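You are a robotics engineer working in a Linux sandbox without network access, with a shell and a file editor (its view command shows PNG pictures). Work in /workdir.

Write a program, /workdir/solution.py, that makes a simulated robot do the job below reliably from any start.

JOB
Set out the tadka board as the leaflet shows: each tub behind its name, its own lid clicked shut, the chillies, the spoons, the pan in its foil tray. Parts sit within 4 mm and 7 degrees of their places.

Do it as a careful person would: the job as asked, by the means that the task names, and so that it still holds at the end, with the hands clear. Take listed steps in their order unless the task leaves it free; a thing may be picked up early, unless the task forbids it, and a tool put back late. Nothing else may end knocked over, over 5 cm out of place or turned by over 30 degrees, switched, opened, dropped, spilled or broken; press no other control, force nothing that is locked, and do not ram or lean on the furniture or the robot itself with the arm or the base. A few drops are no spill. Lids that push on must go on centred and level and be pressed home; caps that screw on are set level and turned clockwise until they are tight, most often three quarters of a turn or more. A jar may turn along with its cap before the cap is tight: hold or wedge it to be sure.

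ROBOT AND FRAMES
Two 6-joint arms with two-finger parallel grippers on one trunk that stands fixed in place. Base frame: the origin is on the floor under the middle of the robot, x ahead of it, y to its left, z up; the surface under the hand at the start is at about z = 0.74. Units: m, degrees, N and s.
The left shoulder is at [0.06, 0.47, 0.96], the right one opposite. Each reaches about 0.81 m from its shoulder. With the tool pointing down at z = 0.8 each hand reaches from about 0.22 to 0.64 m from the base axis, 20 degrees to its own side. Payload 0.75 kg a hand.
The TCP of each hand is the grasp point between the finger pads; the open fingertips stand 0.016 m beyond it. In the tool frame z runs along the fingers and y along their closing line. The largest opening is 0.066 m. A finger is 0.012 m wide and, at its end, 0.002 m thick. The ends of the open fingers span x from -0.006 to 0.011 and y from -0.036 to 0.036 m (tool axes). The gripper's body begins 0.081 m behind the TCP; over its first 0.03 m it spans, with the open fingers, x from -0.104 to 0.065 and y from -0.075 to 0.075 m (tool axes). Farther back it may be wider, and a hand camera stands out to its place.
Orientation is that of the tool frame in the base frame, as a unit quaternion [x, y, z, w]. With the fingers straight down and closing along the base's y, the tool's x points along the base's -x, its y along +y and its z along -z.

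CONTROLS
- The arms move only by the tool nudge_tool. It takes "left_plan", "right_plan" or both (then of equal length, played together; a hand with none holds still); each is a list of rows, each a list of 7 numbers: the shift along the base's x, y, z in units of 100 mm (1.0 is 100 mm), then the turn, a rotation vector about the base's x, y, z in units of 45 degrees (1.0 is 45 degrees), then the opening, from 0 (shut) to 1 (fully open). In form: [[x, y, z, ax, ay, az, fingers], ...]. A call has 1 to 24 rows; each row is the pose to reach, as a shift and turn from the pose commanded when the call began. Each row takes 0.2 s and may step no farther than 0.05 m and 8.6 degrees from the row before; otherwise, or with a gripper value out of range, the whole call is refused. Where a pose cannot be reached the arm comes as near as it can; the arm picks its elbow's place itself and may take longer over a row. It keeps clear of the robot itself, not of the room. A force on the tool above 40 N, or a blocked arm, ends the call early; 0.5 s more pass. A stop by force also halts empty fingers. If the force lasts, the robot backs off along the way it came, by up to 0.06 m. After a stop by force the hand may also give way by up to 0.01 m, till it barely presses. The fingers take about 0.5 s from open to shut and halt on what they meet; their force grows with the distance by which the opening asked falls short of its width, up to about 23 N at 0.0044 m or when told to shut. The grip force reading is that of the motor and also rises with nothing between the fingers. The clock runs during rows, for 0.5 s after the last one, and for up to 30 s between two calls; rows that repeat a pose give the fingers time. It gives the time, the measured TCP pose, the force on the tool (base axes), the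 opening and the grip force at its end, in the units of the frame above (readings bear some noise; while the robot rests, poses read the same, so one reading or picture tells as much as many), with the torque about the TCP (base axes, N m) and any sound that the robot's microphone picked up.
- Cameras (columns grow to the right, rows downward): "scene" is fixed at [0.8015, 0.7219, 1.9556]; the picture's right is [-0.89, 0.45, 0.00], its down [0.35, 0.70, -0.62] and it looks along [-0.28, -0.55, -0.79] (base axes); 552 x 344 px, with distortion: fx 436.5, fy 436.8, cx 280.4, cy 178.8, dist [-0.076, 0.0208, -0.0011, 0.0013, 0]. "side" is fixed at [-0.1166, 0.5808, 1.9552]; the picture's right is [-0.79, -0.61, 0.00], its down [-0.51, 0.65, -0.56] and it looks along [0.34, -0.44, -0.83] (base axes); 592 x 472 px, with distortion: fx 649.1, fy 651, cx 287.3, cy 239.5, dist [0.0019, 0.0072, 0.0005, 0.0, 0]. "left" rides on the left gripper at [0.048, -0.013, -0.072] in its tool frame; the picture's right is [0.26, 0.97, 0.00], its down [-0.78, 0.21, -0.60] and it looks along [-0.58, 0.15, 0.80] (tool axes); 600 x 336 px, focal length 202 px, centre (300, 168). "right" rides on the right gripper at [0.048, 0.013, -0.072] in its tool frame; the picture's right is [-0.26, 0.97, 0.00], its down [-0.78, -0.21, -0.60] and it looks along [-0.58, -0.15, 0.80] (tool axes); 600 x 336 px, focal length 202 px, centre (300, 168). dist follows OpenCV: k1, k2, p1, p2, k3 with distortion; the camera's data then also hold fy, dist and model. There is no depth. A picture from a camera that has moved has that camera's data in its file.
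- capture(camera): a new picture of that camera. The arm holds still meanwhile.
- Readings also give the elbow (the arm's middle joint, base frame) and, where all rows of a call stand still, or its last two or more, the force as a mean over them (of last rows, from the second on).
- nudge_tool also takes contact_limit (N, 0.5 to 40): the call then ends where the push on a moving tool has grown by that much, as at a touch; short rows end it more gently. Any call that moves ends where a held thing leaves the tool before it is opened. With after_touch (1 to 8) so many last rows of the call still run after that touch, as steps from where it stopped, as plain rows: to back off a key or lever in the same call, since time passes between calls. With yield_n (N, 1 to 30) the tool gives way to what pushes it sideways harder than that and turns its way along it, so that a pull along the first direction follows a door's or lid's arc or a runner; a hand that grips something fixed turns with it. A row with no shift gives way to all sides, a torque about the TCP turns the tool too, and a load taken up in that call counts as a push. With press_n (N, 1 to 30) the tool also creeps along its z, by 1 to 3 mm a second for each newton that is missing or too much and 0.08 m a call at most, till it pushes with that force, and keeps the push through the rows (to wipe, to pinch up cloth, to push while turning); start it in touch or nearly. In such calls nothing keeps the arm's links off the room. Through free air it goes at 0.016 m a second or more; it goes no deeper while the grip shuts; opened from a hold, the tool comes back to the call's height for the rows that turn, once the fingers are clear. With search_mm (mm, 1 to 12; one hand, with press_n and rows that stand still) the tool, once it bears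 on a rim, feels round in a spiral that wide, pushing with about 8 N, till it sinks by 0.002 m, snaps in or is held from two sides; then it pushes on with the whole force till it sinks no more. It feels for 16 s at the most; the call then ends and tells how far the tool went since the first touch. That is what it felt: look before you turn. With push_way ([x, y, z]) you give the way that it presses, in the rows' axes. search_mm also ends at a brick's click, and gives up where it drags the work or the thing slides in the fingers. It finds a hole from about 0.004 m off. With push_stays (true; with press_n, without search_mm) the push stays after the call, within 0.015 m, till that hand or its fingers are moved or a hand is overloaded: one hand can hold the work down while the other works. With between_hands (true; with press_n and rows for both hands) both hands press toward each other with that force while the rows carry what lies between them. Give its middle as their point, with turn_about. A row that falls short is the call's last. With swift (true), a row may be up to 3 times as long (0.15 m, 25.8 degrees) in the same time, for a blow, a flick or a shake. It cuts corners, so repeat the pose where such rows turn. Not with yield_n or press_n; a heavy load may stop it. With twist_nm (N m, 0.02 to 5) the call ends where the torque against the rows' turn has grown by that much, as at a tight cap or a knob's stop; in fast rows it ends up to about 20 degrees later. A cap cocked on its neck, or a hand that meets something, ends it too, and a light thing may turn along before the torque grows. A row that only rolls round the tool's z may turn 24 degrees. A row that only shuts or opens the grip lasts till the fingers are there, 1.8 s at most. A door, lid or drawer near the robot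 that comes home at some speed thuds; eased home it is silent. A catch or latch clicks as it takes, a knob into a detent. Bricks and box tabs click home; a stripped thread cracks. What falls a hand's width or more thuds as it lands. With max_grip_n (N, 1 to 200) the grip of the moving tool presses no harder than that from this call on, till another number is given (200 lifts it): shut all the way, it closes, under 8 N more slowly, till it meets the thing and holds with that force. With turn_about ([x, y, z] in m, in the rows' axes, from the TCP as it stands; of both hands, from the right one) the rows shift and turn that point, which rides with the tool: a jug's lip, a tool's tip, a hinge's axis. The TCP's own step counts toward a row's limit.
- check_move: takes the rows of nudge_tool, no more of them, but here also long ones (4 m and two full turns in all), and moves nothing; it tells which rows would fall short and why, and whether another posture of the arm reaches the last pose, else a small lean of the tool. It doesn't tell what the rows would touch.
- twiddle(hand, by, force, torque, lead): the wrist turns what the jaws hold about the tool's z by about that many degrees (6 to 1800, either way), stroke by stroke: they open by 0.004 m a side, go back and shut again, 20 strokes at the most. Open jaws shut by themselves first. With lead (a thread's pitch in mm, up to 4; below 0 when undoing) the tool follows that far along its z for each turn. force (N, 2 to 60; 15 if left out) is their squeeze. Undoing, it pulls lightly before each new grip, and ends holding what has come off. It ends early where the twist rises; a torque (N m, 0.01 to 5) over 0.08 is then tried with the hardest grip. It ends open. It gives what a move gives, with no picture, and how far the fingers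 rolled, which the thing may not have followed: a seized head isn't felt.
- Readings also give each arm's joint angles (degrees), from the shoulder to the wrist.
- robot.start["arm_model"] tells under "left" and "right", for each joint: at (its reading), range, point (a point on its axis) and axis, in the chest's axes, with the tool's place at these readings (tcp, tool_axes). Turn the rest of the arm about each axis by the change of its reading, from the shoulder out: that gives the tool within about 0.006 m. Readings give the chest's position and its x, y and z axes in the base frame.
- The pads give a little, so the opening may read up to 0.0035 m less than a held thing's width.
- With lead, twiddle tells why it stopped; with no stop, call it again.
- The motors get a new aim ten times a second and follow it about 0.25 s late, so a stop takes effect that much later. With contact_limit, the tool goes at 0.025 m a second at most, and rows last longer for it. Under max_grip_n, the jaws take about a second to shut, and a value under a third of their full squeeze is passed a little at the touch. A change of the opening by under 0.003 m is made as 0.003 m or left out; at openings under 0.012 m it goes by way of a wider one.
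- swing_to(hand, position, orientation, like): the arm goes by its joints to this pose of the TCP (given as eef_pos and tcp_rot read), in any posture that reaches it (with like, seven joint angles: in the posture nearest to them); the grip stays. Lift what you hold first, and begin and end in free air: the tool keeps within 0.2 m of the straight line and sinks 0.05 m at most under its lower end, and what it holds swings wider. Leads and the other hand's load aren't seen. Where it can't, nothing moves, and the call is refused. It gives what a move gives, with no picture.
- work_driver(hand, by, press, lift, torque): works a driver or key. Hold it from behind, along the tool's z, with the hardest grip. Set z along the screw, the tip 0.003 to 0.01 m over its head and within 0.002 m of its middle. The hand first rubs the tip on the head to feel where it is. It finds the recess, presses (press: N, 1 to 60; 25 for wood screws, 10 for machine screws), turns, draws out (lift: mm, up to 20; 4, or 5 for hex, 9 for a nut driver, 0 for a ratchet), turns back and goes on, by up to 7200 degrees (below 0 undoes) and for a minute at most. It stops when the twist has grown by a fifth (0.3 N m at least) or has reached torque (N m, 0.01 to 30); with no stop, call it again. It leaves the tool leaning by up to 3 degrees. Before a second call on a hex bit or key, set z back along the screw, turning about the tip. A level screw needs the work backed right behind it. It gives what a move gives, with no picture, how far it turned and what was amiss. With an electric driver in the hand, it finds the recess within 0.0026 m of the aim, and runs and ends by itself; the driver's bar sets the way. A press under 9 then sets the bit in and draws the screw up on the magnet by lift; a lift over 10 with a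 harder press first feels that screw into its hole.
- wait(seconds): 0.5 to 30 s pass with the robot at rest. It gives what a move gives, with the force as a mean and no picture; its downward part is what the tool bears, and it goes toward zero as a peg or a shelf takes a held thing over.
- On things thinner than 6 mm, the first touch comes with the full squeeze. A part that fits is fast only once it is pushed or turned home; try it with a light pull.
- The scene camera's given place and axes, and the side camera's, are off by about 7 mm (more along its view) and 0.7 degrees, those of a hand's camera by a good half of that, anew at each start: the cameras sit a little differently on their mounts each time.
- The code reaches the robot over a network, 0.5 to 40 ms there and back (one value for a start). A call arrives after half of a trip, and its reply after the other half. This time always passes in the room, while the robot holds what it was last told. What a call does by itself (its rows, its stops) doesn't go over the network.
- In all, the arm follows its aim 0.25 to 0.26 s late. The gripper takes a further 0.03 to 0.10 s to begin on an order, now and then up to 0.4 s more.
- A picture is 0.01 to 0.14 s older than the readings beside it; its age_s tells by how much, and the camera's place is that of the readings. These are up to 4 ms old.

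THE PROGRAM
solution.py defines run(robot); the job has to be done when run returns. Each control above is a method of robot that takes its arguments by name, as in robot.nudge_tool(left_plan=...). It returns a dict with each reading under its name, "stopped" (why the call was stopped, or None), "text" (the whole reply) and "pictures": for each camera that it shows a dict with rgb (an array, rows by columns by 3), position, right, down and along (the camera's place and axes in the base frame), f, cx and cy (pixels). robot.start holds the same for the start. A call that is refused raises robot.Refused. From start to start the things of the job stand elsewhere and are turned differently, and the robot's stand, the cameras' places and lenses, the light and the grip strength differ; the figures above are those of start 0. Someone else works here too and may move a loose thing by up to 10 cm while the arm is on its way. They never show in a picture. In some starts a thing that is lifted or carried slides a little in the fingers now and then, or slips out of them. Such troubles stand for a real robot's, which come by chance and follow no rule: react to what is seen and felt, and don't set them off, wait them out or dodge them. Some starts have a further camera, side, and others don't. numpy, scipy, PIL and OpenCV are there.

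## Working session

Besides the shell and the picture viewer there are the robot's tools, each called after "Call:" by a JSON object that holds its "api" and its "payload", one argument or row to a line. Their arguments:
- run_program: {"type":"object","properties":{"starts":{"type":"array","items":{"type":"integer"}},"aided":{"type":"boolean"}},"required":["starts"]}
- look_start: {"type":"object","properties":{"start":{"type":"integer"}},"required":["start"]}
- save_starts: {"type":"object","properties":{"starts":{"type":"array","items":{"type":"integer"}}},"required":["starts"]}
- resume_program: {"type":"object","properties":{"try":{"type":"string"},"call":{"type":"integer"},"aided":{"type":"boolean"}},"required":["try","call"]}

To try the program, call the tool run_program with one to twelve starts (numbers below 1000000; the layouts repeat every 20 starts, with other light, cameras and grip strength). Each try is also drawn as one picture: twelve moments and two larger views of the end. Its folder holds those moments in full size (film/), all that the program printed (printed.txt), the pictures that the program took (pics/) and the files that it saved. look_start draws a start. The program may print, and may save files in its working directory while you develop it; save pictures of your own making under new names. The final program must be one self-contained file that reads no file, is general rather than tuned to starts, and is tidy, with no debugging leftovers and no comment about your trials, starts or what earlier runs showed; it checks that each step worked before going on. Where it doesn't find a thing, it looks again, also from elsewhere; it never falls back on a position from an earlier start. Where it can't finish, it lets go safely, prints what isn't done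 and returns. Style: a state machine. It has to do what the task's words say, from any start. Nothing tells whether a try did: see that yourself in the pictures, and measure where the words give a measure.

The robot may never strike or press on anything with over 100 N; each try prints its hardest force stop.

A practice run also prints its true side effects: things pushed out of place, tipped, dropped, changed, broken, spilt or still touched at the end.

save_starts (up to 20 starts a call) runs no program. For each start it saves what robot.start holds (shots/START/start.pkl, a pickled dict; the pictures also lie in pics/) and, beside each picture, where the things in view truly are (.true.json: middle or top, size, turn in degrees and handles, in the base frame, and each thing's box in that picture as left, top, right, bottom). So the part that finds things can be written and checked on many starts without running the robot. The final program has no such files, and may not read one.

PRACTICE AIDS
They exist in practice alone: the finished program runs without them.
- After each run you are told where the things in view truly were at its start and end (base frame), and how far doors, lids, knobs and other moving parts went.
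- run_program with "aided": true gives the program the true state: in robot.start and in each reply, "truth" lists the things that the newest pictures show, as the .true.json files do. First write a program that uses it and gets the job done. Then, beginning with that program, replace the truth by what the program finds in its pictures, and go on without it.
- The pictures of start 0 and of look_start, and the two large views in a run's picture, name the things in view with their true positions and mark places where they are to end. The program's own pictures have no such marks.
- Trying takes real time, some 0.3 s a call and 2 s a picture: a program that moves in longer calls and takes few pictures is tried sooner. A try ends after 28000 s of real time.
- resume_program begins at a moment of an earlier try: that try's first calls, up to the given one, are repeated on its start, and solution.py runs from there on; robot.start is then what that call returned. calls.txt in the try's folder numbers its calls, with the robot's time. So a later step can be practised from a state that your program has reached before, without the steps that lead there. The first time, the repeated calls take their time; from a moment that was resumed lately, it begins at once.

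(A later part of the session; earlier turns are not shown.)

```bash
cd /workdir && cat src/10_geometry.py src/20_vision.py src/25_board.py
```

```text
import itertools
import math
from dataclasses import dataclass, field

import cv2
import numpy as np
from scipy.optimize import linear_sum_assignment
from scipy.spatial.transform import Rotation

# ----------------------------------------------------------------------------------------------
# Poses are 4 x 4 matrices in the base frame; lengths are in metres and angles in radians.
# ----------------------------------------------------------------------------------------------
MM = 0.001
DEG = math.pi / 180
UP = np.array([0.0, 0.0, 1.0])


def rot_x(a):
    c, s = math.cos(a), math.sin(a)
    return np.array([[1.0, 0, 0], [0, c, -s], [0, s, c]])


def rot_y(a):
    c, s = math.cos(a), math.sin(a)
    return np.array([[c, 0, s], [0, 1.0, 0], [-s, 0, c]])


def rot_z(a):
    c, s = math.cos(a), math.sin(a)
    return np.array([[c, -s, 0], [s, c, 0], [0, 0, 1.0]])


def from_rotvec(v):
    return cv2.Rodrigues(np.array(v, float))[0]


def to_rotvec(rotation):
    return Rotation.from_matrix(rotation).as_rotvec()


def pose(position=(0, 0, 0), rotation=None):
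    matrix = np.eye(4)
    matrix[:3, 3] = position
    if rotation is not None:
        matrix[:3, :3] = rotation
    return matrix


def inverse(matrix):
    return pose(-matrix[:3, :3].T @ matrix[:3, 3], matrix[:3, :3].T)


def apply(matrix, points):
    return np.asarray(points, float) @ matrix[:3, :3].T + matrix[:3, 3]


def shifted(matrix, shift):
    return pose(matrix[:3, 3] + shift, matrix[:3, :3])


def twisted(matrix, twist, centre):
    """The pose turned by twist[:3] about centre and then shifted by twist[3:]."""
    turn = from_rotvec(twist[:3])
    return pose(turn @ (matrix[:3, 3] - centre) + centre + twist[3:], turn @ matrix[:3, :3])


def twist_between(first, second):
    """The turn and the shift of the origin that lead from one pose to another."""
    return np.r_[to_rotvec(second[:3, :3] @ first[:3, :3].T), second[:3, 3] - first[:3, 3]]


def blend(first, second, share):
    return twisted(first, twist_between(first, second) * share, first[:3, 3])


def yaw_of(matrix):
    return math.atan2(matrix[1, 0] - matrix[0, 1], matrix[0, 0] + matrix[1, 1])


def tilt_of(matrix):
    return math.acos(min(1.0, max(-1.0, matrix[2, 2])))


def levelled(matrix, height):
    return pose([matrix[0, 3], matrix[1, 3], height], rot_z(yaw_of(matrix)))


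def wrap(angle):
    return (angle + math.pi) % (2 * math.pi) - math.pi


def norm(vector):
    return float(np.linalg.norm(vector))


def unit(vectors):
    return vectors / (np.linalg.norm(vectors, axis=-1, keepdims=True) + 1e-12)


def tool_rotation(heading, lean):
    """Fingers down, then leaning toward the heading; they close across it, the camera trails."""
    return rot_z(heading) @ rot_y(math.pi - lean)


# ----------------------------------------------------------------------------------------------
# Kinematics: waist, shoulder, elbow, forearm roll, wrist pitch, wrist roll.
# ----------------------------------------------------------------------------------------------
SIDES = {"left": 1, "right": -1}
UPPER_ARM = np.array([0.0595, 0.0, 0.3])
UPPER_LENGTH = norm(UPPER_ARM)
UPPER_BEND = math.atan2(UPPER_ARM[0], UPPER_ARM[2])
FOREARM = 0.3
WRIST_TO_TCP = 0.1998


def shoulder(hand):
    return np.array([0.06, 0.47 * SIDES[hand], 0.96])


def forward(hand, q):
    """The tool's pose and its Jacobian (turn, then shift) at the joint angles q."""
    waist = rot_z(q[0])
    upper = waist @ rot_y(q[1])
    fore = upper @ rot_y(q[2])
    rolled = fore @ rot_z(q[3])
    tool = rolled @ rot_y(q[4]) @ rot_z(q[5])
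    root = shoulder(hand)
    elbow = root + upper @ UPPER_ARM
    wrist = elbow + fore[:, 2] * FOREARM
    tcp = wrist + tool[:, 2] * WRIST_TO_TCP
    axes = np.array([waist[:, 2], waist[:, 1], waist[:, 1], fore[:, 2], rolled[:, 1], tool[:, 2]])
    levers = tcp - np.array([root, root, elbow, wrist, wrist, wrist])
    return pose(tcp, tool), np.vstack([axes.T, np.cross(axes, levers).T])


def joints_for(hand, tool):
    """The elbow-up joint angles for a tool pose; out of reach the elbow angle falls below its bend."""
    x, y, z = tool[:3, 3] - tool[:3, 2] * WRIST_TO_TCP - shoulder(hand)
    cosine = (x * x + y * y + z * z - UPPER_LENGTH ** 2 - FOREARM ** 2) / (2 * UPPER_LENGTH * FOREARM)
    bend = math.acos(min(1.0, max(-1.0, cosine)))
    upper = math.atan2(math.hypot(x, y), z) - math.atan2(FOREARM * math.sin(bend),
                                                         UPPER_LENGTH + FOREARM * math.cos(bend))
    waist = math.atan2(y, x)
    m = (rot_z(waist) @ rot_y(upper + bend)).T @ tool[:3, :3]
    return np.array([waist, upper - UPPER_BEND, bend + UPPER_BEND - max(0.0, cosine - 1.0),
                     math.atan2(m[1, 2], m[0, 2]), math.acos(min(1.0, max(-1.0, m[2, 2]))),
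                     math.atan2(m[2, 1], -m[2, 0])])


# ----------------------------------------------------------------------------------------------
# Seeing: the known outline of a thing is fitted to the edges in a hand camera's picture.
# ----------------------------------------------------------------------------------------------
BRIGHTER = np.array([0.0, 0.6, 0.4])
DARKER = -BRIGHTER
EITHER = np.zeros(3)


class Outline:
    """Sample points of edges, each with its direction, its inner side and the contrast to expect."""

    def __init__(self, rows=None):
        self.rows = np.zeros((0, 12)) if rows is None else rows

    points = property(lambda self: self.rows[:, 0:3])
    along = property(lambda self: self.rows[:, 3:6])
    inward = property(lambda self: self.rows[:, 6:9])
    contrast = property(lambda self: self.rows[:, 9:12])

    def __len__(self):
        return len(self.rows)

    def add(self, points, along, inward, contrast=EITHER):
        columns = [np.broadcast_to(column, np.shape(points)) for column in (points, along, inward, contrast)]
        self.rows = np.vstack([self.rows, np.hstack(columns)])
        return self

    def line(self, start, end, inward, count, contrast=EITHER):
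        start, end = np.array(start, float), np.array(end, float)
        shares = 0.04 + 0.92 * (np.arange(count)[:, None] + 0.5) / count
        return self.add(start + shares * (end - start), unit(end - start), inward, contrast)

    def rectangle(self, x0, x1, y0, y1, z, spacing, contrast=EITHER):
        across, deep = max(2, round((x1 - x0) / spacing)), max(2, round((y1 - y0) / spacing))
        self.line((x0, y0, z), (x1, y0, z), (0, 1, 0), across, contrast)
        self.line((x0, y1, z), (x1, y1, z), (0, -1, 0), across, contrast)
        self.line((x0, y0, z), (x0, y1, z), (1, 0, 0), deep, contrast)
        return self.line((x1, y0, z), (x1, y1, z), (-1, 0, 0), deep, contrast)

    def arc(self, centre, radius, count, contrast=EITHER, middle=0.0, span=2 * math.pi):
        angles = middle + span * ((np.arange(count) + 0.5) / count - 0.5)
        outward = np.c_[np.cos(angles), np.sin(angles), np.zeros(count)]
        return self.add(np.array(centre) + radius * outward, np.cross(UP, outward), -outward, contrast)

    def placed(self, matrix):
        turn = matrix[:3, :3].T
        return Outline(np.hstack([apply(matrix, self.points), self.along @ turn, self.inward @ turn,
                                  self.contrast]))


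class Solid:
    """A box or an upright cylinder that stands on the origin of its pose."""

    def __init__(self, place, size, round_=False):
        self.place, self.round = place, round_
        self.half = np.array(size, float) / 2
        self.local = shifted(inverse(place), [0, 0, -self.half[2]])

    def distance(self, points):
        """How far each point lies outside (below 0: inside)."""
        p = np.abs(apply(self.local, points))
        if self.round:
            gaps = np.stack([np.hypot(p[..., 0], p[..., 1]) - self.half[0], p[..., 2] - self.half[2]], -1)
        else:
            gaps = p - self.half
        return np.linalg.norm(np.maximum(gaps, 0), axis=-1) + np.minimum(gaps.max(-1), 0)

    def hides(self, eye, points, margin):
        """Which points lie behind the solid, grown by margin, as seen from the eye."""
        origin, half = apply(self.local, eye), self.half + margin
        rays = apply(self.local, points) - origin + 1e-9
        low, high = (-half - origin) / rays, (half - origin) / rays
        enter, leave = np.minimum(low, high), np.maximum(low, high)
        if self.round:
            square = (rays[:, :2] ** 2).sum(1)
            closest = -(rays[:, :2] @ origin[:2]) / square
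            chord = closest ** 2 - (origin[:2] @ origin[:2] - half[0] ** 2) / square
            chord = np.sign(chord) * np.sqrt(np.abs(chord))
            enter[:, :2], leave[:, :2] = (closest - chord)[:, None], (closest + chord)[:, None]
        enter, leave = enter.max(1), leave.min(1)
        return (enter < leave) & (enter < 1) & (leave > 0)


class View:
    """A picture together with the camera's pose."""

    def __init__(self, picture, camera):
        self.rgb = picture["rgb"].astype(np.float32)
        self.smooth = cv2.GaussianBlur(self.rgb, (0, 0), 0.7)
        self.focal = float(picture["f"])
        self.centre = np.array([picture["cx"], picture["cy"]], float) - 0.5
        self.free = np.zeros(self.rgb.shape[:2], np.uint8)
        self.free[2:-2, 2:-2] = 1
        self.camera = camera
        self._slopes = None

    @property
    def eye(self):
        return self.camera[:3, 3]

    def project(self, points):
        local = (np.asarray(points) - self.eye) @ self.camera[:3, :3]
        depth = np.maximum(local[..., 2:], 0.002)
        return np.clip(local[..., :2] / depth * self.focal + self.centre, -8000, 8000)

    def rays(self, pixels):
        flat = (np.asarray(pixels, float) - self.centre) / self.focal
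        return np.concatenate([flat, np.ones_like(flat[..., :1])], -1) @ self.camera[:3, :3].T

    def on_plane(self, pixels, height):
        rays = self.rays(pixels)
        return self.eye + rays * (height - self.eye[2]) / np.minimum(rays[..., 2:], -1e-3)

    @staticmethod
    def sample(image, pixels, how=cv2.INTER_LINEAR, border=cv2.BORDER_REPLICATE):
        shape = pixels.shape[:-1]
        if not pixels.size:
            return np.zeros(shape + image.shape[2:], image.dtype)
        grid = pixels.reshape(-1, shape[-1], 2).astype(np.float32)
        return cv2.remap(image, grid, None, how, borderMode=border).reshape(shape + image.shape[2:])

    def shows(self, pixels):
        return self.sample(self.free, pixels, cv2.INTER_NEAREST, cv2.BORDER_CONSTANT) > 0

    def cover(self, points, margin=3):
        """Leaves out the part of the picture that the hull of these points takes up."""
        hull = cv2.convexHull(np.rint(self.project(points)).astype(np.int32))
        cv2.fillConvexPoly(self.free, hull, 0)
        cv2.polylines(self.free, [hull], True, 0, 2 * margin + 1)

    def slopes(self):
        """The picture's relative gradients, softened for a coarse search."""
        if self._slopes is None:
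            level = cv2.GaussianBlur(np.log(self.rgb + 14), (0, 0), 1.3)
            down, right = np.gradient(level, axis=(0, 1))
            self._slopes = right * self.free[..., None], down * self.free[..., None]
        return self._slopes

    def normals(self, outline):
        """Where the edge points appear, and the direction across each edge toward its inside."""
        pixels = self.project(outline.points)
        along = unit(self.project(outline.points + 1e-4 * outline.along) - pixels)
        across = np.c_[along[:, 1], -along[:, 0]]
        inward = self.project(outline.points + 1e-4 * outline.inward) - pixels
        return pixels, across * np.where((across * inward).sum(1) < 0, -1, 1)[:, None]

    def visible(self, outline, solids=(), margin=1.5 * MM):
        keep = self.shows(self.project(outline.points))
        keep &= (outline.points - self.eye) @ self.camera[:3, 2] > 0.02
        for solid in solids:
            keep &= ~solid.hides(self.eye, outline.points, margin)
        return Outline(outline.rows[keep])


def edge_response(slope, contrast):
    """How well colour slopes [edge, place, colour] answer the contrast expected of each edge."""
    signed = np.einsum("npc,nc->np", slope, contrast)
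    return np.where(contrast.any(1)[:, None], signed, np.sqrt((slope ** 2).mean(2)))


def best_shifts(view, outline, reach, count):
    """The shifts of the outline's image, up to reach pixels, that lay it best on edges."""
    rows = outline.rows[::max(1, len(outline) // 160)]
    pixels, across = view.normals(Outline(rows))
    step = 1 if reach <= 10 else 2
    steps = np.arange(-(reach // step), reach // step + 1) * step
    shifts = np.stack(np.meshgrid(steps, steps), -1).reshape(-1, 2)
    right, down = (view.sample(slope, pixels[:, None] + shifts, cv2.INTER_NEAREST, cv2.BORDER_CONSTANT)
                   for slope in view.slopes())
    slope = right * across[:, None, :1] + down * across[:, None, 1:]
    sideways = right * across[:, None, 1:] - down * across[:, None, :1]
    response = edge_response(slope, rows[:, 9:]) - 0.7 * np.sqrt((sideways ** 2).mean(2))
    score = np.tanh(np.maximum(response, 0) / 0.05).sum(0) * (1 - 0.1 * (shifts ** 2).sum(1) / reach ** 2)
    grid = score.reshape(len(steps), -1).astype(np.float32)
    peaks = np.flatnonzero(grid >= cv2.dilate(grid, np.ones((5, 5))))
    return shifts[peaks[np.argsort(-score[peaks])[:count]]]


def find_edges(view, outline, reach, threshold):
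    """For each edge point, how far across its edge the picture's edge lies (nan if there is none)."""
    pixels, across = view.normals(outline)
    steps = np.arange(-math.ceil(reach) - 1.5, math.ceil(reach) + 1.6, 0.5)
    places = pixels[:, None] + steps[:, None] * across[:, None]
    colours = view.sample(view.smooth, places)
    slope = (colours[:, 2:] - colours[:, :-2]) / (0.5 * (colours[:, 2:] + colours[:, :-2]) + 14)
    response = edge_response(slope, outline.contrast) * view.shows(places[:, 1:-1])
    before, here, after = response[:, :-2], response[:, 1:-1], response[:, 2:]
    steps = steps[2:-2]
    score = np.tanh(here / 0.2) * np.exp(-0.5 * (steps / (0.7 * reach)) ** 2)
    score *= (here >= after) & (here > before) & (here > threshold)
    best = np.arange(len(outline)), score.argmax(1)
    offset = 0.25 * (before - after)[best] / np.minimum((before - 2 * here + after)[best], -1e-6)
    return np.where(score[best] > 0, steps[best[1]] + offset, np.nan), across


def edge_jacobian(view, points, across, centre):
    """How a twist about the centre moves the points' images along the given directions."""
    local = (points - view.eye) @ view.camera[:3, :3]
    slant = -(across * local[:, :2]).sum(1) / local[:, 2]
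    gradient = (np.c_[across, slant] * view.focal / local[:, 2:]) @ view.camera[:3, :3].T
    return np.c_[np.cross(points - centre, gradient), gradient]


@dataclass
class Fit:
    """A fitted pose, how many edge points were in sight and matched, and the spread of its twist."""
    place: np.ndarray
    centre: np.ndarray
    seen: int = 0
    matched: int = 0
    covariance: np.ndarray = field(default_factory=lambda: np.eye(6))

    @property
    def share(self):
        return self.matched / max(1, self.seen)

    def spread_at(self, point):
        """The covariance of the fitted position of a point that moves with the thing."""
        jacobian = np.c_[np.cross(np.eye(3), point - self.centre).T, np.eye(3)]
        return jacobian @ self.covariance @ jacobian.T


def spread(turn, shift):
    """A covariance of a twist from its standard deviations."""
    return np.diag(np.r_[np.broadcast_to(turn, 3), np.broadcast_to(shift, 3)] ** 2 + 1e-14)


def fit_outline(view, shape, guess, prior, centre=None, search=0, solids=(), tries=1, threshold=0.035):
    """Fits a thing's pose. shape(eye) gives its outline as seen from eye, in its own frame."""
    centre = guess[:3, 3] if centre is None else centre
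    information = np.linalg.inv(prior)

    def in_sight(twist):
        place = twisted(guess, twist, centre)
        return place, view.visible(shape(apply(inverse(place), view.eye)).placed(place), solids)

    def refine(twist, reaches):
        for reach in reaches:
            place, outline = in_sight(twist)
            if len(outline) < 8:
                return Fit(guess, centre)
            offsets, across = find_edges(view, outline, reach, threshold)
            found = np.isfinite(offsets)
            jacobian = edge_jacobian(view, outline.points[found], across[found], centre + twist[3:])
            step, scale = np.zeros(6), max(0.4, reach / 4)
            for _ in range(4):
                misses = offsets[found] - jacobian @ step
                weighted = jacobian.T / (1 + (misses / scale) ** 2) / (4 * scale ** 2)
                normal = weighted @ jacobian + information
                step = np.linalg.solve(normal, weighted @ offsets[found] - information @ twist)
            twist = twist + step
        matched = int((np.abs(offsets[found] - jacobian @ step) < 0.8).sum())
        return Fit(twisted(guess, twist, centre), centre + twist[3:], len(outline), matched,
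                   np.linalg.inv(normal))

    _, outline = in_sight(np.zeros(6))
    if search == 0 or len(outline) < 8:
        return refine(np.zeros(6), (3, 2.5, 2, 1.5))
    points = np.repeat(outline.points[::max(1, len(outline) // 20)], 2, 0)
    directions = np.tile(np.eye(2), (len(points) // 2, 1))
    jacobian = edge_jacobian(view, points, directions, centre)
    gain = np.linalg.solve(jacobian.T @ jacobian / 25 + information, jacobian.T @ directions / 25)
    reaches = (7, 5, 4, 3, 2, 1.5) if search > 12 else (4, 3, 2.5, 2, 1.5)
    fits = [refine(gain @ shift, reaches) for shift in best_shifts(view, outline, search, tries)]
    return max(fits, key=lambda fit: fit.matched * fit.share)


# ----------------------------------------------------------------------------------------------
# The board. Its frame lies in the middle of its top face, x to its right and y to its back.
# ----------------------------------------------------------------------------------------------
TABLE = 0.74
MAT_TOP = 0.749
BOARD_SIZE = (0.29, 0.26, 0.026)
BOARD_TOP = TABLE + BOARD_SIZE[2]
WELLS = {"yellow": (0.038, 0.092), "green": (0.110, 0.092), "red": (0.038, 0.012),
         "black": (0.110, 0.012), "white": (0.038, -0.068), "blue": (0.110, -0.068)}
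WELL_RADIUS = 0.0224
RECESS, RECESS_RADIUS = (-0.073, -0.060), 0.063
GROOVES, GROOVE_Y = (-0.113, -0.073, -0.033), 0.052
TRAY_TOP = 0.0062
SLOTS, SLOT_Y = (-0.1191, -0.0711, -0.0311), 0.114
RAIL_TOP = 0.036
RAIL = Solid(pose([-0.0731, 0.1139, 0]), (0.1244, 0.0219, RAIL_TOP))


def make_board_outline():
    outline = Outline().rectangle(-0.145, 0.145, -0.13, 0.13, 0, 7 * MM)
    for x, y in WELLS.values():
        outline.arc((x, y, 0), WELL_RADIUS, 30, DARKER)
        outline.rectangle(x - 0.0282, x + 0.0282, y - 0.04, y - 0.0267, 0, 4.5 * MM, BRIGHTER)
    outline.arc((*RECESS, 0), RECESS_RADIUS, 60, DARKER)
    outline.rectangle(-0.1354, -0.0108, 0.011, 0.093, TRAY_TOP, 6 * MM, BRIGHTER)
    for x in GROOVES:
        outline.rectangle(x - 0.013, x + 0.0128, GROOVE_Y - 0.0352, GROOVE_Y + 0.0352, TRAY_TOP, 6 * MM, DARKER)
    outline.rectangle(-0.1353, -0.0109, 0.103, 0.1248, RAIL_TOP, 4 * MM)
    for x in SLOTS:
        outline.rectangle(x - 0.0073, x + 0.0073, SLOT_Y - 0.0019, SLOT_Y + 0.0019, RAIL_TOP, 2.4 * MM, DARKER)
    return outline


BOARD_OUTLINE = make_board_outline()


def board_shape(eye):
    return Outline(BOARD_OUTLINE.rows[~RAIL.hides(eye, BOARD_OUTLINE.points, -0.3 * MM)])
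```

```bash
cd /workdir && cat dev/build.py dev/harness.py dev/util.py dev/err1.py; cat tools/sheet.py
```

```text
"""build.py [experiment.py]: joins src/*.py into dev/lib.py; solution.py = lib (+ harness + experiment)"""
import sys,glob
lib=''.join(open(f).read() for f in sorted(glob.glob('/workdir/src/*.py')))
open('/workdir/dev/lib.py','w').write(lib)
if len(sys.argv)>1:
    extra='' if sys.argv[1]=='final' else '\n'+open('/workdir/dev/harness.py').read()+'\n'+open(sys.argv[1]).read()
    open('/workdir/solution.py','w').write(lib+extra)
import pickle, time, numpy as np
class Rec:
    """logs calls and replies; pictures are stored by the runner itself"""
    def __init__(s,robot):
        s._r=robot; s.start=robot.start; s.Refused=robot.Refused; s.log=[('start',{},s.strip(robot.start))]
    def strip(s,r):
        r=dict(r); r['pictures']={k:{a:b for a,b in v.items() if a!='rgb'} for k,v in r.get('pictures',{}).items()}; return r
    def __getattr__(s,n):
        f=getattr(s._r,n)
        def call(**k):
            r=f(**k); s.log.append((n,k,s.strip(r))); return r
        return call
    def dump(s): pickle.dump(s.log,open('log.pkl','wb'))
import sys,os,glob,json,pickle,subprocess,time
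subprocess.run([sys.executable,'/workdir/dev/build.py'])
sys.path.insert(0,'/workdir/dev')
from lib import *
np.set_printoptions(precision=2,suppress=True,linewidth=170)
def shot(s): return pickle.load(open(f'/workdir/shots/{s}/start.pkl','rb'))
def shot_truth(s): return json.load(open(f'/workdir/shots/{s}/pics/000_scene.true.json'))['things']
def cam_pose(c): return pose(c['position'],Rotation.from_matrix(np.array([c['right'],c['down'],c['along']]).T).as_matrix())
def read_pose(h,r): return pose(r[h+'_eef_pos'],Rotation.from_quat(r[h+'_tcp_rot']).as_matrix())
def board_truth(t):
    b=[x for x in t if 'board' in x['name']][0]; return pose([*b['centre'][:2],0.766],rot_z(b['yaw']*DEG))
def captures(run):
    """yields (file, camera name, picture, last readings, truth) for each capture of a run"""
    L=pickle.load(open(f'/workdir/runs/{run}/log.pkl','rb')); fs=[f for f in sorted(glob.glob(f'/workdir/runs/{run}/pics/*.png'),key=lambda f:int(os.path.basename(f).split('_')[0])) if not os.path.basename(f).startswith('000_')]
    last=L[0][2]; k=0
    for n,a,r in L[1:]:
        if 'left_eef_pos' in r: last=r
        if n=='capture':
            c=a['camera']; p=dict(r['pictures'][c]); f=fs[k]; k+=1; assert c in f,(f,c)
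            p['rgb']=cv2.imread(f)[...,::-1].copy(); yield os.path.basename(f)[:-4],c,p,last,r.get('truth')
def save(n,im): cv2.imwrite(f'/workdir/view/{n}.png',np.ascontiguousarray(np.clip(im,0,255).astype(np.uint8)[...,::-1]))
def canvas(view,k=1.5,gamma=1.0):
    im=(255*(view.rgb/255)**gamma).astype(np.uint8); return cv2.resize(im,None,fx=k,fy=k,interpolation=cv2.INTER_CUBIC)
def dots(im,uv,k=1.5,col=(0,255,0),r=1):
    for u in np.atleast_2d(uv): cv2.circle(im,tuple(np.rint((u+.5)*k-.5).astype(int).tolist()),r,col,-1)
def text(im,t,y=14): cv2.putText(im,t,(3,y),0,.45,(0,0,0),3); cv2.putText(im,t,(3,y),0,.45,(255,255,0),1)
def sheet(n,ims,cols):
    H=max(i.shape[0] for i in ims);W=max(i.shape[1] for i in ims)
    ims=[cv2.copyMakeBorder(i,0,H-i.shape[0],0,W-i.shape[1],0) for i in ims]
    while len(ims)%cols: ims.append(np.zeros_like(ims[0]))
    save(n,np.vstack([np.hstack(ims[i:i+cols]) for i in range(0,len(ims),cols)]))
from util import *
out={}
for run in('006_start20','006_start44'):
    rows=[]; t0=time.time()
    for f,h,p,r,t in captures(run):
        v=View(p,cam_pose(p)); B=board_truth(t)
        b=cv2.GaussianBlur(v.rgb,(0,0),1); m=((b.max(2)<70)&(b[...,0]<1.35*b[...,2]+3)).astype(np.uint8); m=cv2.dilate(cv2.morphologyEx(m,cv2.MORPH_OPEN,np.ones((5,5))),np.ones((7,7))); v.free[m>0]=0
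        fit=fit_outline(v,board_shape,B,spread(3*DEG,8*MM),centre=v.eye,search=30,tries=3)
        C=B@inverse(fit.place)@v.camera
        rows.append(dict(f=f,h=h,cam=v.camera,true=C,B=B,r=r,seen=fit.seen,share=fit.share))
    print(run,(time.time()-t0)/len(rows),'share',np.percentile([r['share'] for r in rows],[0,5,50]),'seen',np.percentile([r['seen'] for r in rows],[0,5,50]))
    out[run]=rows
pickle.dump(out,open('/workdir/dev/err1.pkl','wb'))
import sys,cv2,numpy as np
# usage: sheet.py out scale cols [r] files...
out,k,cols=sys.argv[1],float(sys.argv[2]),int(sys.argv[3]); fs=sys.argv[4:]
rot=False
if fs[0]=='r': rot=True; fs=fs[1:]
ims=[]
for f in fs:
    im=cv2.imread(f)
    if rot: im=im[::-1,::-1].copy()
    im=cv2.resize(im,None,fx=k,fy=k,interpolation=cv2.INTER_CUBIC if k>1 else cv2.INTER_AREA)
    cv2.putText(im,f.split('/')[-1][:-4],(3,14),0,0.5,(0,255,255),1)
    ims.append(im)
H=max(i.shape[0] for i in ims);W=max(i.shape[1] for i in ims)
ims=[cv2.copyMakeBorder(i,0,H-i.shape[0],0,W-i.shape[1],0) for i in ims]
while len(ims)%cols: ims.append(np.zeros_like(ims[0]))
cv2.imwrite('/workdir/view/'+out+'.png',np.vstack([np.hstack(ims[i:i+cols]) for i in range(0,len(ims),cols)]))
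```

```bash
cd /workdir && ls start0/pics runs/006_start20 runs/005_start0 && cat solution.py | head -60; cat dev/fric2.py; cat shots/0/pics/000_scene.true.json | head -c 3000
```

```text
runs/005_start0:
calls.txt
film
film.png
pics
printed.txt
solution.py

runs/006_start20:
calls.txt
film
film.png
log.pkl
pics
printed.txt
solution.py

start0/pics:
000_left.json
000_left.png
000_right.json
000_right.png
000_scene.json
000_scene.png
000_side.json
000_side.png
import sys; sys.path.insert(0,'/workdir/dev')
from harness import *; from k import *
class A:
    def __init__(s,robot):
        s.r=robot; s.c={h:(np.array(robot.start[h+'_eef_pos']),Rot.from_quat(robot.start[h+'_tcp_rot']).as_matrix()) for h in SH}
    def go(s,h,p,R,g=1.0,step=0.03,hold=0):
        p=np.array(p,float)
        p0,R0=s.c[h]; d=p-p0; w=Rot.from_matrix(R@R0.T).as_rotvec(degrees=True)
        n=int(max(1,np.ceil(np.linalg.norm(d)/step),np.ceil(np.linalg.norm(w)/8.3)))
        rows=[[float(x) for x in [*(d*10*k/n),*(w/45*k/n),g]] for k in range(1,n+1)]
        rows+=[rows[-1]]*hold
        r=s.r.nudge_tool(**{h+'_plan':rows}); s.c[h]=(p,R); return r
def run(robot):
    robot=Rec(robot); a=A(robot); rng=np.random.default_rng(int(robot.start['left_eef_pos'][0]*1e4))
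    b=np.array(robot.start['truth'][0]['centre'][:2])
    for h,o,sg in(('right','left',1),('left','right',-1)):
        a.go(o,[0.30,0.38*sg,1.05],tool(-20*sg,0))
        for (dx,dy,z,az,l) in [(0.0,-0.05,0.88,40,30),(-0.08,-0.12,0.90,30,0)]:
            p0=np.array([b[0]+dx,b[1]+dy*sg,z]); R0=tool(az*sg,l)
            a.go(h,p0,R0); robot.capture(camera=h)
            p=p0.copy()
            for k in range(22):
                amp=rng.choice([0.003,0.008,0.02]); p=p0+(p-p0)*.8+rng.normal(size=3)*amp*.6
                a.go(h,p,Rot.from_rotvec(rng.normal(size=3)*amp*2).as_matrix()@R0,hold=int(rng.choice([0,0,2]))); robot.capture(camera=h)
                if k%7==3: robot.wait(seconds=1)
        for k in range(14):
            while True:
                p=np.array([b[0]+rng.uniform(-.12,.05),b[1]+rng.uniform(-.14,.02)*sg,rng.uniform(.86,.96)]); R=tool(rng.uniform(-30,90)*sg,rng.uniform(0,35)); q=ik(h,p,R)
                if np.degrees(q[1])<62 and np.degrees(q[2])>35: break
            a.go(h,p,R); robot.capture(camera=h)
    robot.dump()
import sys,pickle; sys.path.insert(0,'/workdir/dev')
from k import *
from scipy.optimize import least_squares
import cv2
np.set_printoptions(precision=2,suppress=True,linewidth=170)
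ims=[]
for run in('006_start20','006_start44'):
  L=pickle.load(open(f'/workdir/runs/{run}/log.pkl','rb')); st=L[0][2]
  for h in SH:
    D=[];dp=np.zeros(3);dR=np.eye(3);act=False
    for n,k,r in L[1:]:
        if n=='nudge_tool':
            act=h+'_plan' in k
            if act: row=np.array(k[h+'_plan'][-1]); dp=dp+row[:3]/10; dR=Rot.from_rotvec(row[3:6]*45,degrees=True).as_matrix()@dR
        if n in('nudge_tool','wait') and act:
            q=ik(h,np.array(r[h+'_eef_pos']),Rot.from_quat(r[h+'_tcp_rot']).as_matrix()); q=(q+readq(h,r))/2
            tau=fk(h,q,True)[2].T@np.r_[r[h+'_contact_force'],r[h+'_ft_torque']]
            D.append((dp,dR,q,tau))
    p0=np.array(st[h+'_eef_pos']); R0=Rot.from_quat(st[h+'_tcp_rot']).as_matrix(); Q=np.array([d[2] for d in D]); T=np.array([d[3] for d in D])
    def lag(x): return np.degrees(np.array([ik(h,p0+x[:3]/1000+d[0],d[1]@Rot.from_rotvec(x[3:6],degrees=True).as_matrix()@R0) for d in D])-Q)
    f=lambda x:np.r_[(lag(x)-T*x[6:12]-x[12:18]).ravel(),x[12:18]*.3]
    x=least_squares(f,np.zeros(18),loss='soft_l1',f_scale=.1).x
    print(run,h,'cmd0',x[:6],'deg/Nm',x[6:12],'bias',x[12:],'res',f(x)[:-6].reshape(-1,6).std(0), 'tau sd',T.std(0))
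    la=lag(x); row=[]
    for j in range(6):
        im=np.full((240,300,3),255,np.uint8); cv2.line(im,(150,0),(150,240),(200,200,200)); 
        for y in range(-2,3): cv2.line(im,(0,120-y*50),(300,120-y*50),(200,200,200))
        for i in range(1,len(D)):
            cv2.circle(im,(int(150+np.clip(np.degrees(Q[i,j]-Q[i-1,j]),-3.6,3.6)*40),int(120-la[i,j]*100)),2,(255,0,0) if i<27 else (0,0,255) if i<53 else (0,150,0),-1)
        cv2.putText(im,f'{h} j{j}',(3,12),0,.45,(0,0,0)); row.append(im)
    ims.append(np.hstack(row))
cv2.imwrite('/workdir/view/a.png',np.vstack(ims))
{"time_s": 0.0, "things": [{"name": "tadka board", "centre": [0.444, -0.033, 0.771], "size": [0.29, 0.26, 0.062], "yaw": -92.0, "tilt": 0, "foot_top_z": [0.74, 0.802], "box": [220, 159, 327, 254]}, {"name": "ghee tub", "centre": [0.54, -0.243, 0.773], "size": [0.042, 0.042, 0.048], "yaw": -62.0, "tilt": 0, "foot_top_z": [0.749, 0.797], "box": [214, 157, 227, 174]}, {"name": "hing tub", "centre": [0.477, -0.245, 0.773], "size": [0.042, 0.042, 0.048], "yaw": -90.0, "tilt": 0, "foot_top_z": [0.749, 0.797], "box": [231, 150, 243, 168]}, {"name": "cumin tub", "centre": [0.56, -0.391, 0.773], "size": [0.042, 0.042, 0.048], "yaw": 8.0, "tilt": 0, "foot_top_z": [0.749, 0.797], "box": [195, 132, 207, 149]}, {"name": "mustard tub", "centre": [0.477, -0.325, 0.773], "size": [0.042, 0.042, 0.048], "yaw": -90.0, "tilt": 0, "foot_top_z": [0.749, 0.797], "box": [222, 136, 235, 153]}, {"name": "garlic tub", "centre": [0.477, -0.405, 0.773], "size": [0.042, 0.042, 0.048], "yaw": -90.0, "tilt": 0, "foot_top_z": [0.749, 0.797], "box": [214, 122, 226, 138]}, {"name": "turmeric tub", "centre": [0.557, -0.325, 0.773], "size": [0.042, 0.042, 0.048], "yaw": -90.0, "tilt": 0, "foot_top_z": [0.749, 0.797], "box": [201, 144, 214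, 160]}, {"name": "large ghee spoon", "centre": [0.573, 0.24, 0.818], "size": [0.042, 0.015, 0.13], "yaw": -85.0, "tilt": 2, "foot_top_z": [0.752, 0.883], "box": [269, 263, 280, 283]}, {"name": "medium cumin spoon", "centre": [0.561, 0.344, 0.811], "size": [0.029, 0.011, 0.117], "yaw": -85.0, "tilt": 2, "foot_top_z": [0.753, 0.87], "box": [292, 296, 299, 312]}, {"name": "small hing spoon", "centre": [0.563, 0.292, 0.806], "size": [0.018, 0.007, 0.106], "yaw": -85.0, "tilt": 1, "foot_top_z": [0.753, 0.859], "box": [283, 283, 287, 297]}, {"name": "foil drip tray", "centre": [0.455, 0.338, 0.762], "size": [0.122, 0.122, 0.027], "yaw": -85.0, "tilt": 0, "foot_top_z": [0.749, 0.776], "box": [304, 276, 347, 319]}, {"name": "black tadka pan", "centre": [0.333, 0.282, 0.77], "size": [0.201, 0.106, 0.043], "yaw": -77.0, "tilt": 0, "foot_top_z": [0.749, 0.792], "handles": [[0.346, 0.226, 0.784]], "box": [327, 236, 382, 292]}, {"name": "whole chilli", "centre": [0.401, 0.198, 0.755], "size": [0.06, 0.02, 0.012], "yaw": -94.0, "tilt": 0, "foot_top_z": [0.749, 0.761], "box": [312, 245, 323, 261]}, {"name": "whole chilli", "centre": [0.453, 0.203, 0.755], "size": [0.06, 0.02, 0.012], "yaw": -85.0, "tilt": 0, "foot_top_z": [0.749, 0.761], "box": [297, 253, 309, 269]}, {"name": "whole chilli", "centre": [0.505, 0.207, 0.755], "size": [0.06, 0.02, 0.012], "yaw": -76.0, "tilt": 0, "foot_top_z": [0.749, 0.761], "box": [281, 262, 296, 277]}, {"name": "yellow lid", "centre": [0.317, -0.325, 0.755], "size": [0.048, 0.048, 0.013], "yaw": 90.0, "tilt": 0, "foot_top_z": [0.749, 0.762], "box": [261, 128, 274, 139]}]}
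```

View /workdir/start0/pics/000_scene.png

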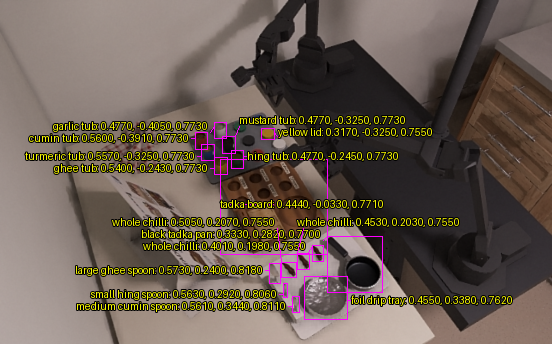

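View /workdir/start0/pics/000_right.png

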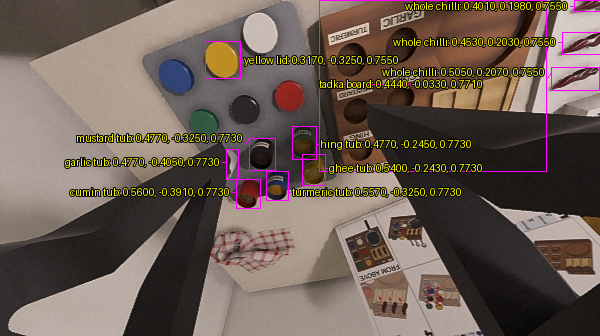

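```bash
cd /workdir && cat > dev/err2.py <<'EOF'
from util import *
from scipy.optimize import least_squares
D=pickle.load(open('/workdir/dev/err1.pkl','rb'))
def readq(h,r):
    a=np.radians(r[h+'_joint angles'])[[0,1,3,4,5,6]]
    if h=='left': a=a*[-1,1,1,-1,1,-1]
    return a
for run,rows in D.items():
  for h in SIDES:
    R=[r for r in rows if r['h']==h]
    T=[read_pose(h,r['r']) for r in R]
    Q=np.array([(joints_for(h,t)+readq(h,r['r']))/2 for t,r in zip(T,R)])
    M=[inverse(t)@r['cam'] for t,r in zip(T,R)]
    M0=pose(np.mean([m[:3,3] for m in M],0),Rotation.from_matrix([m[:3,:3] for m in M]).mean().as_matrix())
    dQ=np.vstack([np.zeros(6),np.diff(Q,axis=0)])
    print(run,h,len(R),'mount',M0[:3,3]*1000,'sd',np.std([m[:3,3] for m in M],0)*1000)
    ok=np.array([r['share']>0.6 for r in R])
    def grav(q):
        T,J=forward(h,q)
        # horizontal levers of the wrist, tcp about joints
        out=np.zeros((6,2))
        out[:,0]=J[5]   # dz/dq of tcp
        w=T[:3,3]-T[:3,2]*.15
        out[:,1]=J[5]+np.cross(J[:3].T,w-T[:3,3])[:,2]
        return out
    G=np.array([grav(q) for q in Q])
    def model(x,i,opt):
        q=Q[i]+x[:6]*DEG
        if 'sag' in opt: q=q+x[18:24]*DEG*G[i,:,1]/0.3
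        if 'back' in opt: q=q+x[24:30]*DEG*np.tanh(dQ[i]/(0.2*DEG))
        if 'gain' in opt: q=q+x[30:36]*DEG*(Q[i]-Q.mean(0))
        T=forward(h,q)[0]@M0@pose(x[9:12]*MM,from_rotvec(x[6:9]*DEG))
        return twisted(T,np.r_[x[12:15]*DEG,x[15:18]*MM],np.array([.45,0,.766]))
    for opt in ('','sag','sag back','sag back gain'):
        def f(x):
            res=[]
            for i in np.flatnonzero(ok):
                e=twist_between(model(x,i,opt),R[i]['true'])
                res+=[*(e[:3]/DEG/.15),*(e[3:]/MM/.5)]
            return np.r_[res,x[:6]/2,x[6:9]/1,x[9:12]/4,x[12:14]/.05,x[14]/.4,x[15:17]/.4,x[17]/.3,x[18:]/1.]
        s=least_squares(f,np.zeros(36),loss='soft_l1');x=s.x
        e=f(x)[:-36].reshape(-1,6)*[.15,.15,.15,.5,.5,.5]
        print(' ',opt.ljust(14),'res',np.sqrt((e**2).mean(0)),'\n     q',x[:6],'mount',x[6:12],'B',x[12:18],'\n     sag',x[18:24],'back',x[24:30],'gain',x[30:])
EOF
cd dev && time python err2.py
```

```text
006_start20 left 60 mount [ 48.52 -12.69 -71.1 ] sd [0.38 0.17 0.16]
                 res [0.08 0.07 0.06 0.32 0.32 0.26] 
     q [ 0.66 -0.62  0.42 -2.51 -0.38  0.21] mount [-0.23  0.17  0.11  1.32  4.33 -1.35] B [-0.38  0.25 -0.03 -0.36  0.58  0.04] 
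     sag [0. 0. 0. 0. 0. 0.] back [0. 0. 0. 0. 0. 0.] gain [0. 0. 0. 0. 0. 0.]
  sag            res [0.08 0.07 0.06 0.32 0.33 0.23] 
     q [ 0.67 -1.02  0.2  -2.51 -0.38  0.21] mount [-0.2   0.18  0.11  1.27  4.5  -1.3 ] B [-0.41  0.21 -0.03 -0.16  0.21  0.01] 
     sag [ 0.   -0.2  -0.34 -0.27  0.31  0.  ] back [0. 0. 0. 0. 0. 0.] gain [0. 0. 0. 0. 0. 0.]
  sag back       res [0.08 0.07 0.06 0.32 0.32 0.22] 
     q [ 0.67 -1.04  0.32 -2.52 -0.38  0.22] mount [-0.21  0.17  0.11  1.28  4.5  -1.3 ] B [-0.4   0.2  -0.04 -0.16  0.21  0.01] 
     sag [-0.   -0.21 -0.22 -0.24  0.3   0.  ] back [ 0.   -0.   -0.01 -0.01 -0.01  0.01] gain [0. 0. 0. 0. 0. 0.]
  sag back gain  res [0.07 0.07 0.06 0.32 0.31 0.23] 
     q [ 0.72 -0.97  0.48 -2.57 -0.36  0.25] mount [-0.29  0.11  0.09  1.    4.35 -1.12] B [-0.35  0.19 -0.05 -0.08  0.11 -0.01] 
     sag [-0.   -0.13 -0.15  0.02 -0.11  0.  ] back [-0.   -0.   -0.01 -0.01 -0.01  0.01] gain [ 0.35 -0.   -0.11 -0.19  0.04 -0.01]
006_start20 right 60 mount [ 48.9   12.85 -71.74] sd [0.19 0.25 0.18]
                 res [0.07 0.08 0.05 0.24 0.35 0.41] 
     q [-0.76 -0.19  0.11  2.06  0.32  1.34] mount [-0.17 -0.18  0.24 -0.29  5.81 -6.97] B [-0.   -0.01  0.32 -0.04 -0.09  0.  ] 
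     sag [0. 0. 0. 0. 0. 0.] back [0. 0. 0. 0. 0. 0.] gain [0. 0. 0. 0. 0. 0.]
  sag            res [0.07 0.08 0.05 0.25 0.33 0.41] 
     q [-0.77 -0.05 -0.23  2.06  0.32  1.33] mount [-0.17 -0.17  0.25 -0.29  5.86 -7.01] B [-0.01 -0.01  0.31 -0.03 -0.08  0.01] 
     sag [-0.    0.09 -0.38 -0.03  0.38  0.  ] back [0. 0. 0. 0. 0. 0.] gain [0. 0. 0. 0. 0. 0.]
  sag back       res [0.06 0.08 0.05 0.26 0.33 0.4 ] 
     q [-0.77 -0.14 -0.16  2.06  0.33  1.33] mount [-0.18 -0.17  0.25 -0.25  5.9  -7.  ] B [-0.01 -0.01  0.31 -0.03 -0.08  0.01] 
     sag [-0.    0.03 -0.3   0.09  0.43  0.  ] back [-0.   -0.02 -0.01 -0.03 -0.01 -0.01] gain [0. 0. 0. 0. 0. 0.]
  sag back gain  res [0.06 0.08 0.05 0.27 0.31 0.39] 
     q [-0.78 -0.02  0.26  2.05  0.34  1.32] mount [-0.2  -0.14  0.26 -0.21  5.92 -7.05] B [-0.   -0.01  0.29  0.01 -0.03 -0.03] 
     sag [-0.    0.1   0.16  0.1  -0.33 -0.  ] back [-0.01 -0.02 -0.01 -0.03 -0.01 -0.  ] gain [ 0.04  0.02 -0.16 -0.1   0.08 -0.06]
006_start44 left 60 mount [ 48.56 -12.89 -71.18] sd [0.33 0.18 0.18]
                 res [0.09 0.18 0.08 1.31 0.59 1.82] 
     q [ 1.06 -0.37  0.03 -4.18 -0.43  0.6 ] mount [ -0.19  -0.3   -0.01  -0.38  -0.93 -11.69] B [-0.49  0.01  0.77 -0.46  0.48 -0.03] 
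     sag [0. 0. 0. 0. 0. 0.] back [0. 0. 0. 0. 0. 0.] gain [0. 0. 0. 0. 0. 0.]
  sag            res [0.09 0.18 0.08 1.31 0.58 1.81] 
     q [ 1.07 -0.07  0.14 -4.19 -0.42  0.6 ] mount [ -0.2   -0.31  -0.02  -0.34  -0.98 -11.91] B [-0.46  0.02  0.77 -0.51  0.55 -0.02] 
     sag [0.   0.14 0.17 0.11 0.15 0.  ] back [0. 0. 0. 0. 0. 0.] gain [0. 0. 0. 0. 0. 0.]
  sag back       res [0.09 0.18 0.08 1.32 0.59 1.81] 
     q [ 1.07 -0.16  0.27 -4.23 -0.49  0.61] mount [ -0.21  -0.3   -0.02  -0.24  -0.98 -11.89] B [-0.42  0.02  0.75 -0.47  0.5  -0.02] 
     sag [0.   0.11 0.21 0.12 0.1  0.  ] back [ 0.   -0.02 -0.03 -0.   -0.01  0.01] gain [0. 0. 0. 0. 0. 0.]
  sag back gain  res [0.09 0.17 0.09 1.26 0.59 1.82] 
     q [ 1.21 -0.03  0.59 -4.49 -0.8   0.59] mount [ -0.35  -0.31   0.01  -0.75  -1.63 -11.59] B [-0.18  0.03  0.5  -0.14  0.12 -0.04] 
     sag [-0.    0.37 -0.02 -0.02 -0.08 -0.  ] back [-0.01 -0.03 -0.03 -0.   -0.    0.01] gain [ 0.79 -0.07 -0.47  0.24 -0.02  0.14]
006_start44 right 60 mount [ 48.46  12.39 -72.61] sd [0.21 0.19 0.2 ]
                 res [0.09 0.08 0.06 0.22 0.35 0.4 ] 
     q [-0.39  0.33 -0.37  0.35  1.06 -1.63] mount [-0.15  0.08 -0.46  1.22 -0.11  0.17] B [-0.2  -0.    0.53  0.14  0.11  0.07] 
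     sag [0. 0. 0. 0. 0. 0.] back [0. 0. 0. 0. 0. 0.] gain [0. 0. 0. 0. 0. 0.]
  sag            res [0.08 0.07 0.06 0.22 0.35 0.39] 
     q [-0.39  0.27 -0.15  0.31  1.1  -1.64] mount [-0.13  0.09 -0.45  1.22  0.31 -0.18] B [-0.17 -0.01  0.48  0.15  0.14  0.03] 
     sag [ 0.   -0.07  0.27  0.62  1.5   0.  ] back [0. 0. 0. 0. 0. 0.] gain [0. 0. 0. 0. 0. 0.]
  sag back       res [0.08 0.07 0.06 0.22 0.35 0.38] 
     q [-0.39  0.31 -0.14  0.31  1.1  -1.64] mount [-0.13  0.09 -0.45  1.23  0.32 -0.16] B [-0.17 -0.01  0.48  0.15  0.13  0.03] 
     sag [ 0.   -0.05  0.27  0.64  1.52  0.  ] back [ 0.    0.01  0.   -0.    0.   -0.  ] gain [0. 0. 0. 0. 0. 0.]
  sag back gain  res [0.07 0.07 0.06 0.22 0.34 0.39] 
     q [-0.36  0.48 -0.44  0.28  1.06 -1.62] mount [-0.06  0.07 -0.46  1.13  0.37 -0.31] B [-0.13 -0.03  0.48  0.03 -0.01  0.04] 
     sag [ 0.    0.01  0.06  0.19  0.23 -0.  ] back [ 0.01  0.01 -0.   -0.   -0.    0.01] gain [-0.2   0.24  0.25  0.08  0.25 -0.07]
real	1m25.070s
user	1m37.275s
sys	0m0.131s
```

```bash
cd /workdir
cd dev && cat k.py && python fric2.py
```

```text
import numpy as np
from scipy.spatial.transform import Rotation as Rot
def ry(a): c,s=np.cos(a),np.sin(a); return np.array([[c,0,s],[0,1,0],[-s,0,c]])
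def rz(a): c,s=np.cos(a),np.sin(a); return np.array([[c,-s,0],[s,c,0],[0,0,1]])
SH={'left':np.array([.06,.47,.96]),'right':np.array([.06,-.47,.96])}
UP=np.array([.0595,0,.3]); LU=np.linalg.norm(UP); AU=np.arctan2(.0595,.3)
def fk(h,q,jac=False):
    R1=rz(q[0]); R2=R1@ry(q[1]); e=SH[h]+R2@UP; R3=R2@ry(q[2]); w=e+R3[:,2]*.3; R4=R3@rz(q[3]); R5=R4@ry(q[4]); R=R5@rz(q[5]); p=w+R[:,2]*.1998
    if not jac: return p,R
    ax=np.array([R1[:,2],R1[:,1],R1[:,1],R3[:,2],R4[:,1],R[:,2]]); pt=np.array([SH[h],SH[h],e,w,w,w])
    return p,R,np.vstack([np.cross(ax,p-pt).T,ax.T])
def ik(h,p,R):
    w=p-R[:,2]*.1998-SH[h]; q0=np.arctan2(w[1],w[0]); r=np.hypot(w[0],w[1]); d=np.linalg.norm(w)
    b=np.arccos(np.clip((d*d-LU*LU-.09)/(.6*LU),-1,1)); a=np.arctan2(r,w[2])-np.arctan2(.3*np.sin(b),LU+.3*np.cos(b))
    q1=a-AU; q2=b+AU; M=(rz(q0)@ry(q1+q2)).T@R
    return np.array([q0,q1,q2,np.arctan2(M[1,2],M[0,2]),np.arccos(np.clip(M[2,2],-1,1)),np.arctan2(M[2,1],-M[2,0])])
def tool(az,lean): return rz(np.radians(az))@ry(np.radians(180-lean))
def readq(h,r):
    q=np.radians(np.array(r[h+'_joint angles'])[[0,1,3,4,5,6]]); 
    if h=='left': q[[0,3,5]]*=-1
    return q
006_start20 left cmd0 [-0.61 -1.55  9.12 -1.08 -0.36 -0.12] deg/Nm [-0.03 -0.38 -0.37 -0.24  0.17  0.81] bias [-0.13 -1.13 -0.57 -0.07  0.25  0.  ] res [0.12 0.74 0.3  0.34 0.34 0.31] tau sd [0.33 0.53 1.15 0.1  0.75 0.03]
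006_start20 right cmd0 [ 0.24 -0.5   5.07  0.8  -0.26 -0.21] deg/Nm [-0.2  -0.68 -0.43 -0.06  0.29  2.43] bias [-0.15 -0.81 -0.63  0.19  0.28  0.  ] res [0.11 0.64 0.23 0.37 0.32 0.33] tau sd [0.29 0.53 1.09 0.09 0.64 0.03]
006_start44 left cmd0 [-0.88  0.08  7.7  -1.04 -0.22  0.02] deg/Nm [ 0.03  0.88 -0.31 -1.46  0.14 -0.11] bias [-0.02 -1.52 -0.44 -0.01  0.2   0.  ] res [0.16 0.79 0.34 0.24 0.34 0.33] tau sd [0.29 0.45 1.33 0.08 0.93 0.03]
006_start44 right cmd0 [-0.34 -1.28  7.08  0.47 -0.42 -0.05] deg/Nm [-0.04 -0.68 -0.43 -0.56  0.12  1.92] bias [-0.08 -1.28 -0.09  0.01  0.29  0.  ] res [0.13 0.67 0.28 0.27 0.31 0.28] tau sd [0.29 0.53 1.02 0.07 0.69 0.02]
```

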